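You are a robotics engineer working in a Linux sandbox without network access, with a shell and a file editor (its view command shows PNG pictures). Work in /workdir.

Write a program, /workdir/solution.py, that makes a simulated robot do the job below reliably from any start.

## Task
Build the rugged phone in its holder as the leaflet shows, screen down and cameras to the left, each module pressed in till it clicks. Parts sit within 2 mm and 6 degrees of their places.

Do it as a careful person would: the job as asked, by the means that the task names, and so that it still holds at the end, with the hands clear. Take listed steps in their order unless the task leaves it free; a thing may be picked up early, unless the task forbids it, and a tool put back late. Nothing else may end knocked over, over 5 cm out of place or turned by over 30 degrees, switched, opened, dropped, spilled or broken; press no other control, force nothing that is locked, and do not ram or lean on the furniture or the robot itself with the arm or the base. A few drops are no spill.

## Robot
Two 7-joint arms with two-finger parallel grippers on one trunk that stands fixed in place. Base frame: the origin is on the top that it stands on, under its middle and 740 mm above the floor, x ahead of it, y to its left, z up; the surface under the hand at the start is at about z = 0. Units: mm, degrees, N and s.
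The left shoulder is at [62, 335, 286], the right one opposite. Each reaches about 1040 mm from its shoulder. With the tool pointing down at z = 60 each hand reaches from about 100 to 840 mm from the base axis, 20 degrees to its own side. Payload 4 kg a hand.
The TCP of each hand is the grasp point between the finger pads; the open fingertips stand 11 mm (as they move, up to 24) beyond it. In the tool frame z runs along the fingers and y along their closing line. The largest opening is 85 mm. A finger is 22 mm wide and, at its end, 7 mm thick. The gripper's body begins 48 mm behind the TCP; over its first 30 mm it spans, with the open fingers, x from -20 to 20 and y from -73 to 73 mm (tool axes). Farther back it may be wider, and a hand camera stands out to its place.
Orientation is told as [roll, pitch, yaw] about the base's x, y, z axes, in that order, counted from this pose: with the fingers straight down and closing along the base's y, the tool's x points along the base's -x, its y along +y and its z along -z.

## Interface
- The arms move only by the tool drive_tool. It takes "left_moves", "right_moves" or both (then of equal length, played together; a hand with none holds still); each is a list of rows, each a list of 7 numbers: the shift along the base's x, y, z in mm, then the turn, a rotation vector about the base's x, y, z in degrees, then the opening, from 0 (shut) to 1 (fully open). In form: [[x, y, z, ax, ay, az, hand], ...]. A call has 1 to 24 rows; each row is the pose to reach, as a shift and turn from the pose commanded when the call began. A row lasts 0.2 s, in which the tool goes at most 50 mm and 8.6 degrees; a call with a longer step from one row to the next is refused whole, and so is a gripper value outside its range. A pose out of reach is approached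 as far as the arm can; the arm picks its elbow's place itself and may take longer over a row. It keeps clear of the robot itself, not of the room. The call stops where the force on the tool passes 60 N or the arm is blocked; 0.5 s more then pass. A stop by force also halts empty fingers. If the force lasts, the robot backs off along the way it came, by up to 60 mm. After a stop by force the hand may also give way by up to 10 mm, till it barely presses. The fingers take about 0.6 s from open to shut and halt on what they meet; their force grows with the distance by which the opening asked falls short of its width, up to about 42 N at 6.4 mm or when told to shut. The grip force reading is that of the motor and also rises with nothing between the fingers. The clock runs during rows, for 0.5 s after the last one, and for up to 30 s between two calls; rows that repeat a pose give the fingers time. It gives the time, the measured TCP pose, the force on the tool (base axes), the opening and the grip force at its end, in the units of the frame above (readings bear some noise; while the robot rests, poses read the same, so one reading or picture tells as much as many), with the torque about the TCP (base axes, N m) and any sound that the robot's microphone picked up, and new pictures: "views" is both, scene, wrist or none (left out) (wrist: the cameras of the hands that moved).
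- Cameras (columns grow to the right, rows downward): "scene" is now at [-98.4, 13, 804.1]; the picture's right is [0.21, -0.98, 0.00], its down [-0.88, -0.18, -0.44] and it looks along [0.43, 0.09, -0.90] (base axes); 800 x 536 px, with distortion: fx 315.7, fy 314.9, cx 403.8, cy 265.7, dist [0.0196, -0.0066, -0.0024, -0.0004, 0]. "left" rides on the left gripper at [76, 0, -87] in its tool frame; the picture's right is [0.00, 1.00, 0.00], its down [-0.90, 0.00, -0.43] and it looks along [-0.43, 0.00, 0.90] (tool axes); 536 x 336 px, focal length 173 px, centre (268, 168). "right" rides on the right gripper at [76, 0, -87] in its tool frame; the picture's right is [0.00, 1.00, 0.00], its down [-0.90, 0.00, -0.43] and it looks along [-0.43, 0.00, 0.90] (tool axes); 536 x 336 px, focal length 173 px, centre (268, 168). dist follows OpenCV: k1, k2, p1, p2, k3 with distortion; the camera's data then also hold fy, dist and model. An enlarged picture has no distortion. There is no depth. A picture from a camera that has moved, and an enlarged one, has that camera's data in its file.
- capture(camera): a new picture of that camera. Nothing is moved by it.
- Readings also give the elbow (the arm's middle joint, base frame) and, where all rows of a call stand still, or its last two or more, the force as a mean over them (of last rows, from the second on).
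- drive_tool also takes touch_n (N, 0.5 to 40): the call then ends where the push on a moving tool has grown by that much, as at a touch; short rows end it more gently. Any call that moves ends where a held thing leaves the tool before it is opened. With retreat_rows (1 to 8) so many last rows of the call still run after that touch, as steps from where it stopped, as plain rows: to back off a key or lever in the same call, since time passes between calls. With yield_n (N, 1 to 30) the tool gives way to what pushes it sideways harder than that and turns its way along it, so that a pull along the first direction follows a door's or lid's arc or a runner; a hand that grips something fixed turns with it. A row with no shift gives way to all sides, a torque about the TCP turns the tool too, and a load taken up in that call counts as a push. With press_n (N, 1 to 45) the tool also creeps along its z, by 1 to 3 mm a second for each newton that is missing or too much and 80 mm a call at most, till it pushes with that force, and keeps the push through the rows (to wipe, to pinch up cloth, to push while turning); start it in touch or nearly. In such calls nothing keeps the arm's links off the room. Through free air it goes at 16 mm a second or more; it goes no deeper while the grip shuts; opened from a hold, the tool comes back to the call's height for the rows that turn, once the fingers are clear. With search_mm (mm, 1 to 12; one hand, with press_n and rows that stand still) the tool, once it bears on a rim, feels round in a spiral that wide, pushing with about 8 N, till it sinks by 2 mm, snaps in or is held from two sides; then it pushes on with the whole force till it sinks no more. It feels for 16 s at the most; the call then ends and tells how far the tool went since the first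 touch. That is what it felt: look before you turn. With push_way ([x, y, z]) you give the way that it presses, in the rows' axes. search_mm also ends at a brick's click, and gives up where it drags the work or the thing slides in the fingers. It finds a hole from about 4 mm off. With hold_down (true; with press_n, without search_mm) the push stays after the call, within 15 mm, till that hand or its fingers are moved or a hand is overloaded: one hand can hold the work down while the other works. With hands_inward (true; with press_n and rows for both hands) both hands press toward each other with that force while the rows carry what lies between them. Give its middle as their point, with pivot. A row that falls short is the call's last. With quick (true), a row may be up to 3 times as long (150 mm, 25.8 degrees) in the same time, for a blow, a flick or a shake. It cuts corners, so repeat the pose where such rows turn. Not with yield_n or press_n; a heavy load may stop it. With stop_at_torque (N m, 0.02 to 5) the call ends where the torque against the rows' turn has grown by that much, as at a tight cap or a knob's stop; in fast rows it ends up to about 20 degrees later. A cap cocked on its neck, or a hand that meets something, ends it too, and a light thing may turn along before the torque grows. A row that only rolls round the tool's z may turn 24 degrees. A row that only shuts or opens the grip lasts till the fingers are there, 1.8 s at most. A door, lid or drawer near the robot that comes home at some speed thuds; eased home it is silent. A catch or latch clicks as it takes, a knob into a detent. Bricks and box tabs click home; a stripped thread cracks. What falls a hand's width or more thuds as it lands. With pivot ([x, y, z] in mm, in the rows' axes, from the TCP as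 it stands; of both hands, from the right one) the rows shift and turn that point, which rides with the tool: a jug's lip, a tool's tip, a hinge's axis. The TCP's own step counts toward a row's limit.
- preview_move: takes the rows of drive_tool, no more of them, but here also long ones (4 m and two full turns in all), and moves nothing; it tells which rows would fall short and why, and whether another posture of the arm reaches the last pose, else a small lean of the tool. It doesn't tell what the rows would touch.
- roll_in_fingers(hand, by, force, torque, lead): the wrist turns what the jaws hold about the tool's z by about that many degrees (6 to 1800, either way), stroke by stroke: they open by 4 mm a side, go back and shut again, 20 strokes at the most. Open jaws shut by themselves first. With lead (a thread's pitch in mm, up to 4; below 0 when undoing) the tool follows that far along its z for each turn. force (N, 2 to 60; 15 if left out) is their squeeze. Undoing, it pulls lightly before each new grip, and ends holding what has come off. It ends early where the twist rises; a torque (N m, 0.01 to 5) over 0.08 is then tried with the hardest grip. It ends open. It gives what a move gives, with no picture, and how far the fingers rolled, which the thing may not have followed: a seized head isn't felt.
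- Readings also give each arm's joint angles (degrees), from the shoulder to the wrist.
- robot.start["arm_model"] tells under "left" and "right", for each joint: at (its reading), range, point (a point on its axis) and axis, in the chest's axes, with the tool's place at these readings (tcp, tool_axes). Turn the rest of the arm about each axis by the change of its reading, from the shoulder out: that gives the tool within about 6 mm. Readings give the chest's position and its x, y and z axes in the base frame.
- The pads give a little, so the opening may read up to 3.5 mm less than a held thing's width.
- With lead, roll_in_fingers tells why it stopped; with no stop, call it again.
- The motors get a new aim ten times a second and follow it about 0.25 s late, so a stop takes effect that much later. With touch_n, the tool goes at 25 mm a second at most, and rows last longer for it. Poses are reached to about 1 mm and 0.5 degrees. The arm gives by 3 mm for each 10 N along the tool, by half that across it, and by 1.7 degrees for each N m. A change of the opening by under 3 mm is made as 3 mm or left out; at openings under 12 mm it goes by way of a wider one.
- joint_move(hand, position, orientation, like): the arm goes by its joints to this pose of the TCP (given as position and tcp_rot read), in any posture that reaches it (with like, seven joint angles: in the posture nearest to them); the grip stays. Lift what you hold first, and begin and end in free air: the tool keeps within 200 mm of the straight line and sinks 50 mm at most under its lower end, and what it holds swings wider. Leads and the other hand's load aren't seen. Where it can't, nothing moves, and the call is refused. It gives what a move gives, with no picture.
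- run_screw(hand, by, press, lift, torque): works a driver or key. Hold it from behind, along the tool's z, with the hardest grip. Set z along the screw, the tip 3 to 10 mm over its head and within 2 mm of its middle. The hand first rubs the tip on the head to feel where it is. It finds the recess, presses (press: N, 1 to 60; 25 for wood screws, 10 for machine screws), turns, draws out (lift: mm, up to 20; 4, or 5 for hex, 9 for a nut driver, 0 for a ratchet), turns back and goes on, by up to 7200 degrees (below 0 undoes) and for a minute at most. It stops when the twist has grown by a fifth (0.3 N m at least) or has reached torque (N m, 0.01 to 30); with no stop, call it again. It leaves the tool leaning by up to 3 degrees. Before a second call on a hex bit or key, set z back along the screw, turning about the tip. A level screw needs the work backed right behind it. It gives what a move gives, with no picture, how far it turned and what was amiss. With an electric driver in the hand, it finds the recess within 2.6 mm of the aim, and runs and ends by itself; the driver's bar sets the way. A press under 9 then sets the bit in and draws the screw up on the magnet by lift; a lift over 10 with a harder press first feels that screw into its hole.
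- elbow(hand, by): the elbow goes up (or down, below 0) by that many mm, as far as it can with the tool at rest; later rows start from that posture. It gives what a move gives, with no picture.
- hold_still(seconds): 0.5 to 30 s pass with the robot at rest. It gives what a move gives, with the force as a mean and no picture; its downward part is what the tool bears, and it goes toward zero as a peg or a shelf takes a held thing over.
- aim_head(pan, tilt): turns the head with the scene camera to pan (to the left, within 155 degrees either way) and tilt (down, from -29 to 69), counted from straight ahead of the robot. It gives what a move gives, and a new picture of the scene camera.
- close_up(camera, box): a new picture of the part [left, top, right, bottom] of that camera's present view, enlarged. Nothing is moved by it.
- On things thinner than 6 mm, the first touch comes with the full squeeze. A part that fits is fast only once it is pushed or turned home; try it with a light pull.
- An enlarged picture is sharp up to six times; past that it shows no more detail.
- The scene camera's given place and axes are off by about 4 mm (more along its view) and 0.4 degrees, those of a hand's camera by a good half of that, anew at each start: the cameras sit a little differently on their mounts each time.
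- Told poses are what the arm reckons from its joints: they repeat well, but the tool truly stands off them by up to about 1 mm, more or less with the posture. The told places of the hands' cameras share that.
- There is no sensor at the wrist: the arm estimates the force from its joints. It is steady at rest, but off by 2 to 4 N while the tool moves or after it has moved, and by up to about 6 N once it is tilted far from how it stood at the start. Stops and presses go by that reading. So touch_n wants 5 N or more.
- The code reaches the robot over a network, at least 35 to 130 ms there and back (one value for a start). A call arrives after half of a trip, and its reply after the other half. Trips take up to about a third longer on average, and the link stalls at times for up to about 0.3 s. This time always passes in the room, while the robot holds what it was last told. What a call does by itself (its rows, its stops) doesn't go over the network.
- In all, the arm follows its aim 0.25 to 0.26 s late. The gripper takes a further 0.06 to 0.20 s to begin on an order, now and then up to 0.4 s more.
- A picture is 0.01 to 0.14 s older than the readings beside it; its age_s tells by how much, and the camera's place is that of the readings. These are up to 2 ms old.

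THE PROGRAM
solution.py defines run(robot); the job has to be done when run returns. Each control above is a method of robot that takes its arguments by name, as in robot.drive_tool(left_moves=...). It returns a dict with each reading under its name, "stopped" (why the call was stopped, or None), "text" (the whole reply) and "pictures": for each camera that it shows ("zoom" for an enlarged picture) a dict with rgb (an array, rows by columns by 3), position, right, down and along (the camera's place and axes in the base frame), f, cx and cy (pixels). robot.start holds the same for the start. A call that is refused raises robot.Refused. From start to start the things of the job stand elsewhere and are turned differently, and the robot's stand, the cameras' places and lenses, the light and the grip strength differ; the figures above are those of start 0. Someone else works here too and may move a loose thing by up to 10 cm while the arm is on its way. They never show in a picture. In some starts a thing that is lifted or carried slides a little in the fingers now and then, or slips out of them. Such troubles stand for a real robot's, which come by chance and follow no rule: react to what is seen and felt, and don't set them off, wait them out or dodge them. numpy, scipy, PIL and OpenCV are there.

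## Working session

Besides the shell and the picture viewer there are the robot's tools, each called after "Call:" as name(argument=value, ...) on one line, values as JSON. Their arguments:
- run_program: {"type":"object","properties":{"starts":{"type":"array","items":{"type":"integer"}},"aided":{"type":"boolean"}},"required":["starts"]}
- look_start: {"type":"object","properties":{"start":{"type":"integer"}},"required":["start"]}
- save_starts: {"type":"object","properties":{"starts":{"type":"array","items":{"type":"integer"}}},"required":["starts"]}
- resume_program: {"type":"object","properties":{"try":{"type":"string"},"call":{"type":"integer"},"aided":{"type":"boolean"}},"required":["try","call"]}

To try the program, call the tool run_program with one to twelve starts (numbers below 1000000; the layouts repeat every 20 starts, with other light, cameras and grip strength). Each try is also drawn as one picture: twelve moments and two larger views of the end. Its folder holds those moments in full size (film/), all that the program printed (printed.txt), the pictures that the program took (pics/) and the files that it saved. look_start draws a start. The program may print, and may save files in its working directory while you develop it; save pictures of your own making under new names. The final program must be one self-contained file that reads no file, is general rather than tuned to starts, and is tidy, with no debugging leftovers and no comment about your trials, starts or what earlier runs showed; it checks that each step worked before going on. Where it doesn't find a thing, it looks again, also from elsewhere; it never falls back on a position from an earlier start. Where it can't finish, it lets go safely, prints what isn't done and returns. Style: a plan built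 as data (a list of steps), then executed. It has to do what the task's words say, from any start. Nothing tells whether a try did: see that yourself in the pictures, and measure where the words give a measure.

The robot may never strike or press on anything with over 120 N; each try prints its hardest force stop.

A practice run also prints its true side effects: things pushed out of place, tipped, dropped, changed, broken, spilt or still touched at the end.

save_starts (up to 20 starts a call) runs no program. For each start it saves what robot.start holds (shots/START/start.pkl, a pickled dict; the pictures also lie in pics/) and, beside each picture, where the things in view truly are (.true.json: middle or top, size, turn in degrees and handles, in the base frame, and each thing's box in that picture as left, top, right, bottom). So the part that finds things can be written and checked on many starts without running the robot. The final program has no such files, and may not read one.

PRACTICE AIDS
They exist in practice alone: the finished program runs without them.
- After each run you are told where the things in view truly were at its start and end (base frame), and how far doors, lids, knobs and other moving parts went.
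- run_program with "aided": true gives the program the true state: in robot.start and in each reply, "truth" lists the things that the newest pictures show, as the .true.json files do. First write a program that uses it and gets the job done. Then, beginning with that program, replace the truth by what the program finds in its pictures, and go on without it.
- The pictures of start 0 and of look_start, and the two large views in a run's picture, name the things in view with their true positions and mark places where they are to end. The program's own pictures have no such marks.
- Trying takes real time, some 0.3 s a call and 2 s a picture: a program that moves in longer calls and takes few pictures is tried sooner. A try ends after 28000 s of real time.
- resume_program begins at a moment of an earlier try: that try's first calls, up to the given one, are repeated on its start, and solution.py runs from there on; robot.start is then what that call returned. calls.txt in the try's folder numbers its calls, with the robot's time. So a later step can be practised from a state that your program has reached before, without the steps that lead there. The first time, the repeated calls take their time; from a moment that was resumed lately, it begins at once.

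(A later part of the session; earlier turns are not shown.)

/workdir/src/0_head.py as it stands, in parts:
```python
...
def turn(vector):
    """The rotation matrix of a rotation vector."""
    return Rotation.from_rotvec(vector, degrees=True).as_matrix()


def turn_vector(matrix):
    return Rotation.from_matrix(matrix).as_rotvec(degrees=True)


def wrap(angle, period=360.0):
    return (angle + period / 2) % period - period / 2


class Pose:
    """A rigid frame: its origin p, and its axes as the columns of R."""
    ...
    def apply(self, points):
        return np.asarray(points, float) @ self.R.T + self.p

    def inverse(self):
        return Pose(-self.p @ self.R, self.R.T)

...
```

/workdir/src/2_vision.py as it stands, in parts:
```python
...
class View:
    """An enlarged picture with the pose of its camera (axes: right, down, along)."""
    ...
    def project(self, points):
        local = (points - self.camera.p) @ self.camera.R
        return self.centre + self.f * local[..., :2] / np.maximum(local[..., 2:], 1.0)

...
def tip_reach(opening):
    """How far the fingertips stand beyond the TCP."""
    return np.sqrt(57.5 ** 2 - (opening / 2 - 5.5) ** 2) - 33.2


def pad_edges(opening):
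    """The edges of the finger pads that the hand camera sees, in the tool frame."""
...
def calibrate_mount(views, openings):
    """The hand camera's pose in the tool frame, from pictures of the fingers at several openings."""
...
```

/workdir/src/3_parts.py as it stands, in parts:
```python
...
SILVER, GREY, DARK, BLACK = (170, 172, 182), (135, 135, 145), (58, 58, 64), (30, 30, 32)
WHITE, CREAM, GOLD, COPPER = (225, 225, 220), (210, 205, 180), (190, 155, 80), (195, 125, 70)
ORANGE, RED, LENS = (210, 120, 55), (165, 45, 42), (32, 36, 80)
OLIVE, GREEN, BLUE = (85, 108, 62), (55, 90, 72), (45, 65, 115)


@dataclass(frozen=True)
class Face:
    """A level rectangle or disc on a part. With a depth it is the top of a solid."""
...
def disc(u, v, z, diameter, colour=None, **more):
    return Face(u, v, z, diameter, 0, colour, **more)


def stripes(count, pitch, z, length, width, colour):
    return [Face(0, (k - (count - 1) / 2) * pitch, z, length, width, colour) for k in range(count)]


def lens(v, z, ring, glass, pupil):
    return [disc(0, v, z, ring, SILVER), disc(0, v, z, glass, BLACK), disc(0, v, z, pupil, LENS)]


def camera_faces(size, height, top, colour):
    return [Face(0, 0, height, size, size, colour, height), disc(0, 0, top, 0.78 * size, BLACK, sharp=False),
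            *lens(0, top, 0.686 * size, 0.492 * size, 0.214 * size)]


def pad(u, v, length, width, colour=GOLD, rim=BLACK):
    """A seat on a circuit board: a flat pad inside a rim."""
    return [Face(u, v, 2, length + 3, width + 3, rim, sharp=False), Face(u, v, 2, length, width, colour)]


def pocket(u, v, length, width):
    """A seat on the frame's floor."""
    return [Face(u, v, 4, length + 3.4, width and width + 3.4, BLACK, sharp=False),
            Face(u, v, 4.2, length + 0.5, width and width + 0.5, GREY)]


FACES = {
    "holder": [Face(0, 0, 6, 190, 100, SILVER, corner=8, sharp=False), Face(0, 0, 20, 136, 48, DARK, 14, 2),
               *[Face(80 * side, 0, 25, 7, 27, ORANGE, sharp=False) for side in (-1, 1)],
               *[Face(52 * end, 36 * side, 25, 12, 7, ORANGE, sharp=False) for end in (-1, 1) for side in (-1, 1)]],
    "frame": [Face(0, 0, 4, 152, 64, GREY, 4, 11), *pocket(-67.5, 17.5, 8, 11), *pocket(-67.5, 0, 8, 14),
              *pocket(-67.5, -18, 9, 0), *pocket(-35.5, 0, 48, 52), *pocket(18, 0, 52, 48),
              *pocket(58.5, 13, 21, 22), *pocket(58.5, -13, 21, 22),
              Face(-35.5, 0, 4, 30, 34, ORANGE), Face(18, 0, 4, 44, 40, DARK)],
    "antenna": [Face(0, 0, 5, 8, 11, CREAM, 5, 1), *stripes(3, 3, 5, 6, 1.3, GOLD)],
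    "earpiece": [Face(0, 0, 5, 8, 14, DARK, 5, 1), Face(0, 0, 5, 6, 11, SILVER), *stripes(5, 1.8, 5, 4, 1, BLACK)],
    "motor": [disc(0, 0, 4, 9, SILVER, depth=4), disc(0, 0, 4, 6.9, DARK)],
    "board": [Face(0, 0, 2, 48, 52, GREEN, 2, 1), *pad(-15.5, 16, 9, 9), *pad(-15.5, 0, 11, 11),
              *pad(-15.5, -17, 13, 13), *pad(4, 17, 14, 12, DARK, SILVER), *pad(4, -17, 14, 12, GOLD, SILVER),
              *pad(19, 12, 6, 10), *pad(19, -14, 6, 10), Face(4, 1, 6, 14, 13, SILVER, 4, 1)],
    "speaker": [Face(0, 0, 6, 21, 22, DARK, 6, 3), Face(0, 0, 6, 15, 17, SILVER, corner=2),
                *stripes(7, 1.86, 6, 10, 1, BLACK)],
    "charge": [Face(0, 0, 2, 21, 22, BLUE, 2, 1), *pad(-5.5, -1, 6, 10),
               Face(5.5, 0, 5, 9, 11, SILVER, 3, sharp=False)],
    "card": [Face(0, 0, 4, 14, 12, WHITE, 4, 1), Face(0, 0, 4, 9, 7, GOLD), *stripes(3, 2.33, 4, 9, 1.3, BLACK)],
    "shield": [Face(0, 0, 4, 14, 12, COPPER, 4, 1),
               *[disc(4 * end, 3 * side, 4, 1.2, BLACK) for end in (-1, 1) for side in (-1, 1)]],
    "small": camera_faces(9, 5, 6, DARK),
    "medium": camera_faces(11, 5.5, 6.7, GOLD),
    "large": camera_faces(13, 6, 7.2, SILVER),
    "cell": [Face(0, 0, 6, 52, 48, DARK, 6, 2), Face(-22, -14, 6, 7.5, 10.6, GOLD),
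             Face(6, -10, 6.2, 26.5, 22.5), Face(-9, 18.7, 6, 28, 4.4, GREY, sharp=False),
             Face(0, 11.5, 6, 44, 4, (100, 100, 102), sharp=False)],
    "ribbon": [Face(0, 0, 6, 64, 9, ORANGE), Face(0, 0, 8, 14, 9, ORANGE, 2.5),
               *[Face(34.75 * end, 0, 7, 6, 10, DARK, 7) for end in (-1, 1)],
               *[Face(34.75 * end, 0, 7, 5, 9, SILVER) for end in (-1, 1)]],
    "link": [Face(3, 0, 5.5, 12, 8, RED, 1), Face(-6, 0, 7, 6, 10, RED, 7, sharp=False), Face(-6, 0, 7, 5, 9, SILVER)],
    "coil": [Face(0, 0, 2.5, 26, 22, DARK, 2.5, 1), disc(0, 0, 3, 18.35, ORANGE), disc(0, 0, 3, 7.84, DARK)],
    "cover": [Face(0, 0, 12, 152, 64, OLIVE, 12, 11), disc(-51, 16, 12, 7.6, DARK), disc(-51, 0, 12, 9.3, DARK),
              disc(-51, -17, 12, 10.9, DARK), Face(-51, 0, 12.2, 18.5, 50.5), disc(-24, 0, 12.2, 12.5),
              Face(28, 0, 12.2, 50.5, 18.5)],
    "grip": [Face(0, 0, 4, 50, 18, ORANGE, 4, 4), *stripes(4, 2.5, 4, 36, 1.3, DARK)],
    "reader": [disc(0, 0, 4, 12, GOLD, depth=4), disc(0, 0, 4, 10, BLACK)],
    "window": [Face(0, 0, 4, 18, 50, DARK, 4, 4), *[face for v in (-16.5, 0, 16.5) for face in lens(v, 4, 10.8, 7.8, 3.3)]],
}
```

View /workdir/pics/a.png

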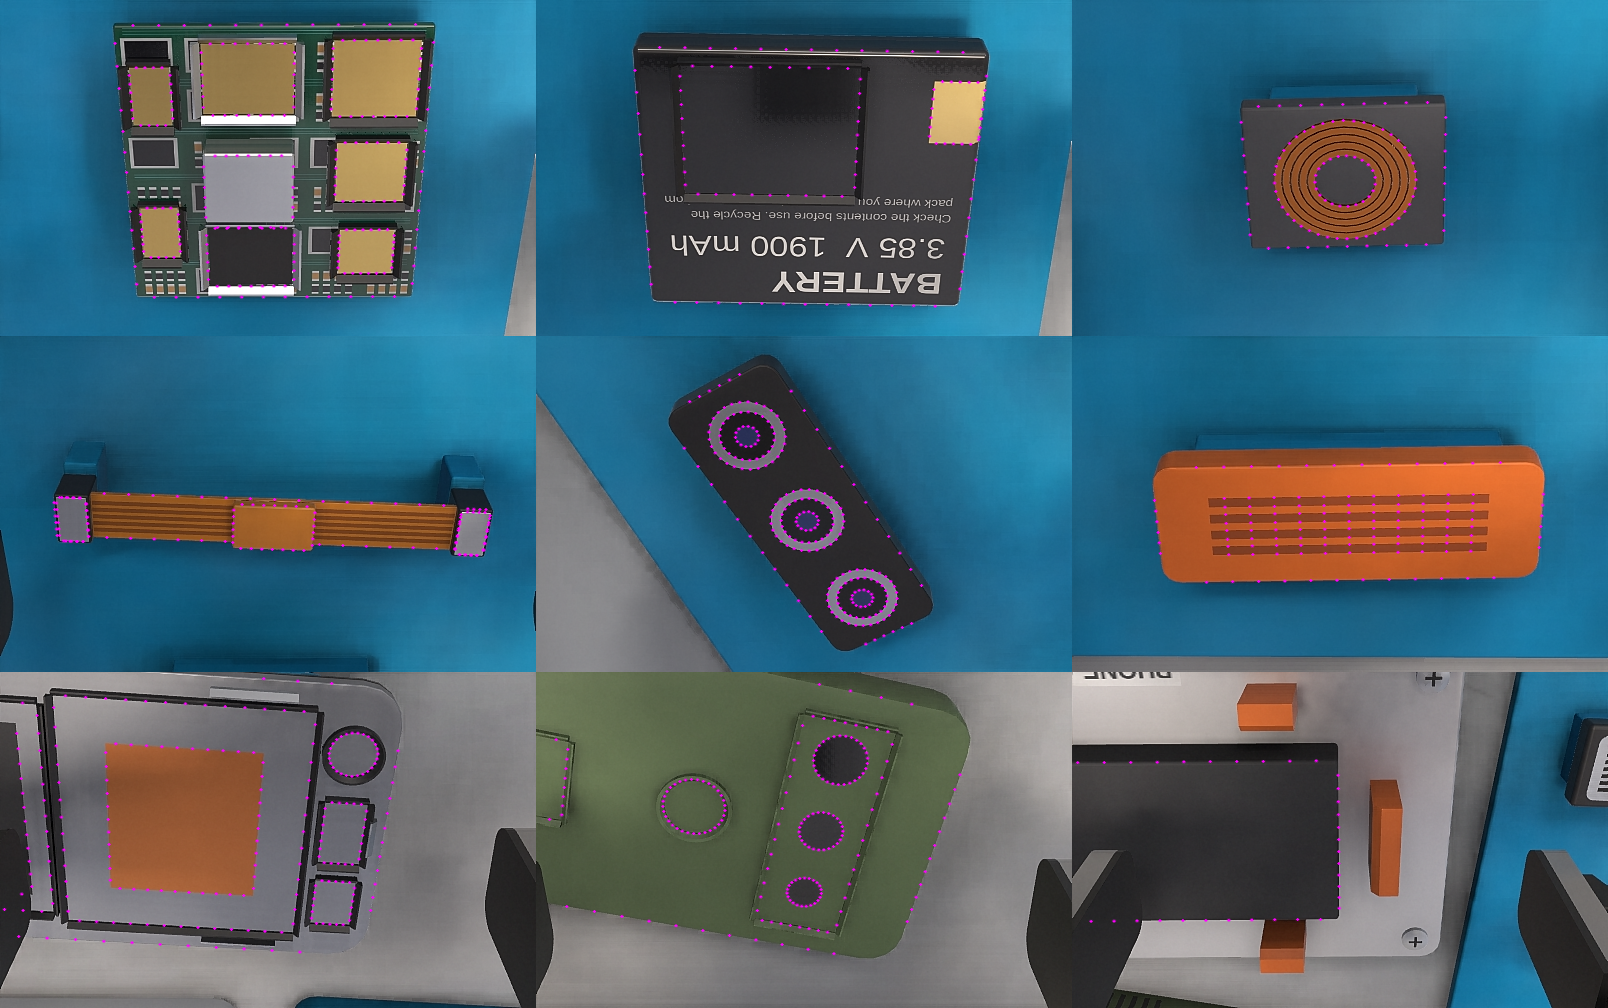

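```bash
cd /workdir/src; python - <<'EOF'
import re
s=open('3_parts.py').read()
a=s.index('FACES = {')
s=s[:a]+'''FACES = {
    "holder": [Face(0, 0, 6, 194, 100, SILVER, corner=8, sharp=False), Face(0, 0, 20, 135.7, 47.7, DARK, 14, 2),
               *[Face(80 * end, 0, 20, 7, 27, ORANGE, sharp=False) for end in SIGNS],
               *[Face(52 * end, 36 * side, 20, 12, 7, ORANGE, sharp=False) for end in SIGNS for side in SIGNS]],
    "frame": [Face(0, 0, 3.8, 151.8, 63.8, GREY, 3.8, 11), *pocket(-67.5, 17.5, 8, 11), *pocket(-67.5, 0, 8, 14),
              *pocket(-67.5, -18, 9, 0), *pocket(-35.5, 0, 48, 52), *pocket(18, 0, 52, 48),
              *pocket(58.5, 13, 21, 22), *pocket(58.5, -13, 21, 22),
              Face(-35.5, 0, 4.05, 30, 34, ORANGE), Face(18, 0, 4.05, 44, 40, DARK)],
    "antenna": [Face(0, 0, 4.85, 7.9, 10.9, CREAM, 4.85, 1), *stripes(3, 3, 5.15, 6, 1.3, GOLD)],
    "earpiece": [Face(0, 0, 4.9, 7.95, 13.95, DARK, 4.9, 1), Face(0, 0, 5.05, 6, 11, SILVER),
                 *stripes(5, 1.8, 5.15, 4, 1, BLACK)],
    "motor": [disc(0, 0, 4.1, 9, SILVER, depth=4.1), disc(0, 0, 4.25, 6.9, DARK)],
    "board": [Face(0, 0, 1.85, 47.7, 51.8, GREEN, 1.85, 1), *pad(-15.5, 16, 9, 9), *pad(-15.5, 0, 11, 11),
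              *pad(-15.5, -17, 13, 13), *pad(4, 17, 14.4, 12.2, BLACK, SILVER), *pad(4, -17, 14, 12, GOLD, SILVER),
              *pad(19, 12, 6, 10), *pad(19, -14, 6, 10), Face(4, 1, 6, 13.9, 13, SILVER, 4, 1)],
    "speaker": [Face(0, 0, 5.3, 20.6, 21.7, DARK, 5.3, 3), Face(0, 0, 6.1, 15, 17, SILVER, corner=2),
                *stripes(7, 1.857, 6.15, 10, 1, BLACK)],
    "charge": [Face(0, 0, 1.85, 20.7, 21.8, BLUE, 1.85, 1), *pad(-5.5, -1, 6, 10),
               Face(5.5, 0, 5, 9, 11, SILVER, 3, sharp=False)],
    "card": [Face(0, 0, 3.85, 13.9, 11.9, WHITE, 3.85, 1), Face(0, 0, 4.1, 9, 7, GOLD),
             *stripes(3, 2.33, 4.15, 9, 1.3, BROWN)],
    "shield": [Face(0, 0, 3.85, 13.9, 11.9, COPPER, 3.85, 1),
               *[disc(4 * end, 3 * side, 4.1, 1.15, BLACK) for end in SIGNS for side in SIGNS]],
    "small": camera_faces(9, 5, DARK),
    "medium": camera_faces(11, 5.5, GOLD),
    "large": camera_faces(13, 6, SILVER),
    "cell": [Face(0, 0, 5.7, 51.6, 47.7, DARK, 5.7, 2), Face(-22, -13.95, 6.05, 7.5, 10.6, GOLD),
             Face(6, -10, 6.3, 26.4, 22.5), Face(-9, 18.7, 6, 28, 4.4, GREY, sharp=False),
             Face(0, 11.5, 6, 44, 4, (100, 100, 102), sharp=False)],
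    "ribbon": [Face(0, 0, 5.65, 63.5, 9.1, ORANGE), Face(0, 0, 7.7, 13.9, 9.1, ORANGE, 2),
               *[Face(34.75 * end, 0, 7, 6, 10, DARK, 7, sharp=False) for end in SIGNS],
               *[Face(34.7 * end, 0, 7.15, 5, 9, SILVER) for end in SIGNS]],
    "link": [Face(3, 0, 5.4, 12.1, 8.1, RED, 1), Face(-6, 0, 7, 6, 10, RED, 7, sharp=False),
             Face(-6, 0, 7.15, 5, 9, SILVER)],
    "coil": [Face(0, 0, 2.4, 25.9, 21.95, DARK, 2.4, 1), disc(0, 0, 3, 18.35, ORANGE), disc(0, 0, 3, 7.85, DARK)],
    "cover": [Face(0, 0, 11.6, 151.4, 63.4, OLIVE, 11.6, 11), disc(-51, 16, 12.1, 7.55, DARK),
              disc(-51, 0, 12.1, 9.25, DARK), disc(-51, -17, 12.1, 10.9, DARK), Face(-51, 0, 12.2, 18.4, 50.6),
              disc(-24, 0, 12.1, 12.7), Face(28, 0, 12.2, 50.4, 18.5)],
    "grip": [Face(0, 0, 3.85, 49.8, 17.9, ORANGE, 3.85, 4), *stripes(4, 2.5, 4.1, 36, 1.33, RUST)],
    "reader": [disc(0, 0, 4, 12, GOLD, depth=4), disc(0, 0, 4.1, 10, BLACK)],
    "window": [Face(0, 0, 3.8, 17.9, 49.8, DARK, 3.8, 4),
               *[face for v in (-16.45, 0, 16.45) for face in lens(v, 4.2, 10.8, 7.75, 3.3)]],
}


'''
s=s.replace('''def camera_faces(size, height, top, colour):
    return [Face(0, 0, height, size, size, colour, height), disc(0, 0, top, 0.78 * size, BLACK, sharp=False),
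            *lens(0, top, 0.686 * size, 0.492 * size, 0.214 * size)]''','''def camera_faces(size, height, colour):
    top = height + 1.25
    return [Face(0, 0, height - 0.1, size - 0.13, size - 0.13, colour, height),
            disc(0, 0, top, 0.82 * size, BLACK, sharp=False), *lens(0, top, 0.685 * size, 0.49 * size, 0.211 * size)]''')
s=s.replace("Face(u, v, 2, length, width, colour)]","Face(u, v, 2.05, length + 0.12, width + 0.12, colour)]")
s=s.replace("Face(u, v, 4.2, length + 0.5, width and width + 0.5, GREY)","Face(u, v, 4.25, length + 0.3, width and width + 0.35, GREY)")
s=s.replace("OLIVE, GREEN, BLUE = (85, 108, 62), (55, 90, 72), (45, 65, 115)","OLIVE, GREEN, BLUE = (85, 108, 62), (55, 90, 72), (45, 65, 115)\nBROWN, RUST, MAT = (90, 65, 25), (145, 70, 40), (25, 125, 175)\nSIGNS = (-1, 1)")
open('3_parts.py','w').write(s)
EOF
cat > 5_arm.py <<'EOF'
# ---------------------------------------------------------------- the arms

class Trouble(Exception):
    """A step that did not work out; it may be tried again."""


FULL_OPENING = 85.0
FINGERS_DOWN = np.diag([-1.0, 1.0, -1.0])
WRIST_BEHIND_TCP = 309.5
WRIST_RANGE = (244.0, 724.0)
TWIST_SLACK = 25.0


def tool_pose(position, yaw, lean=(0, 0)):
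    """The tool pointing down, turned by yaw and then leant about its own x and y."""
    return Pose(position, turn((0, 0, yaw)) @ FINGERS_DOWN @ turn((*lean, 0)))


def yaw_and_lean(pose):
    """The reverse of tool_pose."""
    down = np.array([0, 0, -1.0]) @ pose.R
    axis = np.cross(down, (0, 0, 1))
    lean = axis * np.degrees(np.arctan2(np.linalg.norm(axis), down[2])) / max(np.linalg.norm(axis), 1e-9)
    return Pose(R=pose.R @ turn(-lean) @ FINGERS_DOWN).yaw, lean[:2]


class Arm:
    """One arm with its gripper and its hand camera."""

    def __init__(self, robot, side):
        self.robot, self.side = robot, side
        self.reading = robot.start
        self.aim, self.opening_aim = self.pose, FULL_OPENING
        model = robot.start["arm_model"][side]
        self.shoulder = np.array([*model["point"][0][:2], model["point"][1][2]]) + robot.start["chest position"]
        self.roll_sign = np.sign(model["axis"][6][2])
        picture = robot.start["pictures"][side]
        self.mount = self.pose.inverse() @ camera_pose(picture)
        self.wide_picture = picture

    @property
    def pose(self):
        angles = self.reading[self.side + "_tcp_rot"]
        return Pose(self.reading[self.side + "_position"],
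                    Rotation.from_euler("xyz", angles, degrees=True).as_matrix() @ FINGERS_DOWN)

    @property
    def opening(self):
        return self.reading[self.side + "_opening"]

    @property
    def push(self):
        return self.reading[self.side + "_wrist_force"][2]

    def wrist(self, pose):
        return pose.apply((0, 0, -WRIST_BEHIND_TCP)) - self.shoulder

    def reaches(self, pose):
        return WRIST_RANGE[0] <= np.linalg.norm(self.wrist(pose)) <= WRIST_RANGE[1]

    def polar(self, pose):
        """A pose as the wrist's radius and bearing from the shoulder, height, twist and lean.

        The last joint runs from end to end as the twist goes from 0 to 360.
        """
        x, y, _ = self.wrist(pose)
        bearing = np.degrees(np.arctan2(y, x))
        yaw, lean = yaw_and_lean(pose)
        return np.r_[np.hypot(x, y), bearing, pose.p[2], (yaw - bearing) % 360, lean]

    def from_polar(self, radius, bearing, height, twist, *lean):
        R = tool_pose((0, 0, 0), twist + bearing, lean).R
        position = self.shoulder + turn((0, 0, bearing))[:, 0] * radius + WRIST_BEHIND_TCP * R[:, 2]
        return Pose((*position[:2], height), R)

    def path_to(self, target, stride):
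        """Poses along an arc round the shoulder, which stays in reach where both of its ends are."""
        start, end = self.polar(self.aim), self.polar(target)
        by_joint = 180 + self.roll_sign * self.reading[self.side + "_joint angles"][6]
        start[3] = by_joint + wrap(start[3] - by_joint)
        short_way = start[3] + wrap(end[3] - start[3])
        if -TWIST_SLACK < short_way < 360 + TWIST_SLACK or abs(short_way - start[3]) < 10:
            end[3] = short_way
        change = end - start
        length = max(np.linalg.norm(target.p - self.aim.p), np.radians(abs(change[1])) * max(start[0], end[0]))
        angle = abs(change[1] + change[3]) + np.linalg.norm(change[4:])
        count = int(max(length / stride, angle / 7.5)) + 1
        return [self.from_polar(*(start + change * k / count)) for k in range(1, count + 1)]

    def drive(self, poses, opening=None, **options):
        """Plays poses as rows; the aim is what the robot was last told."""
        self.opening_aim = self.opening_aim if opening is None else float(np.clip(opening, 0, FULL_OPENING))
        rows = [[*map(float, pose.p - self.aim.p), *map(float, turn_vector(pose.R @ self.aim.R.T)),
                 self.opening_aim / FULL_OPENING] for pose in poses]
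        self.reading = self.robot.drive_tool(**{self.side + "_moves": rows}, **options)
        self.aim = poses[-1]
        if self.reading["stopped"] or "out of reach" in self.reading["text"]:
            self.aim = self.pose
            raise Trouble(f"the {self.side} arm did not finish a move: {self.reading['stopped'] or 'out of reach'}")

    def go(self, target, opening=None, stride=40.0):
        poses = self.path_to(target, stride) + [target]
        for first in range(0, len(poses), 20):
            self.drive(poses[first:first + 20], opening)

    def set_opening(self, opening):
        self.drive([self.aim] * 3, opening)

    def park(self):
        """Up and out of the other arm's way, with the camera looking down on the table."""
        inward = -np.sign(self.shoulder[1])
        self.go(self.from_polar(250, 15 * inward, 480, -20 * inward, 0, 0), FULL_OPENING)

    def finger_blinds(self):
        """Boxes round the fingers and the palm, in the tool frame."""
        gap, tip = self.opening / 2, tip_reach(self.opening)
        boxes = [((0, 0, -75), (38, 75, 28))]
        for side in SIGNS:
            boxes += [((0, side * (gap + 3.5), tip - 20), (11.3, 3.8, 20.3)),
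                      ((0, side * (gap + 12), tip - 42), (14, 10, 30)),
                      ((0, side * (gap / 2 + 22), -35), (20, gap / 2 + 20, 22))]
        return [(Pose(middle), np.array(half)) for middle, half in boxes]

    def look(self, points):
        """An enlarged picture that holds these points."""
        tool = self.pose
        camera = tool @ self.mount
        picture = close_up(self.robot, self.side, View(self.wide_picture, camera), points)
        return View(picture, camera, [(tool @ pose, half) for pose, half in self.finger_blinds()])


def camera_pose(picture):
    axes = np.column_stack([picture["right"], picture["down"], picture["along"]])
    return Pose(picture["position"], Rotation.from_matrix(axes).as_matrix())


def close_up(robot, camera, wide, points):
    pixels = np.clip(wide.project(np.asarray(points, float)), 0, wide.size)
    low, high = pixels.min(0), pixels.max(0)
    size = wide.size * np.clip(np.max((high - low) / wide.size), 1 / 6, 1)
    corner = np.clip((low + high - size) / 2, 0, wide.size - size)
    return robot.close_up(camera=camera, box=[*map(float, corner), *map(float, corner + size)])["pictures"]["zoom"]


EOF
cd ..; cat src/[0-5]_*.py > solution.py; cat >> solution.py <<'EOF'
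import pickle
np.set_printoptions(precision=2, suppress=True, linewidth=170)
def pack(v): return dict(rgb=v.rgb,f=v.f,cx=v.centre[0],cy=v.centre[1],p=v.camera.p,R=v.camera.R,blinds=[(b.p,b.R,h) for b,h in v.blinds])
def run(robot):
    out={'truth':robot.start.get('truth')}
    arms=[Arm(robot,s) for s in('left','right')]
    for a in arms:
        a.park(); print(a.side,a.pose.p,a.reading[a.side+'_joint angles'],a.reading[a.side+'_elbow'])
    for a in arms:
        V=[];W=[]
        for w in (13,43,85):
            a.set_opening(w)
            v=a.look(a.pose.apply(pad_edges(a.opening)[0]*[1.6,1.15,1.15])); V.append(View(dict(rgb=v.rgb,f=v.f,cx=v.centre[0],cy=v.centre[1]),a.mount)); W.append(a.opening)
        out['fingers_'+a.side]=([pack(v) for v in V],W)
        m,s=calibrate_mount(V,W); d=a.mount.inverse()@m; print(a.side,d.p,turn_vector(d.R),s,W); a.mount=m
    tiles=[]
    for a in arms:
        for x in (180,320,460):
            for y in ((120,380,600) if a.side=='left' else (-110,-360)):
                tiles.append(pack(a.look([(x+i*80,y+j*135,15) for i in SIGNS for j in SIGNS])))
    out['tiles']=tiles
    r=robot.capture(camera='scene')
    pickle.dump(out,open('data.pkl','wb'))
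EOF
```

```text
(no output)
```

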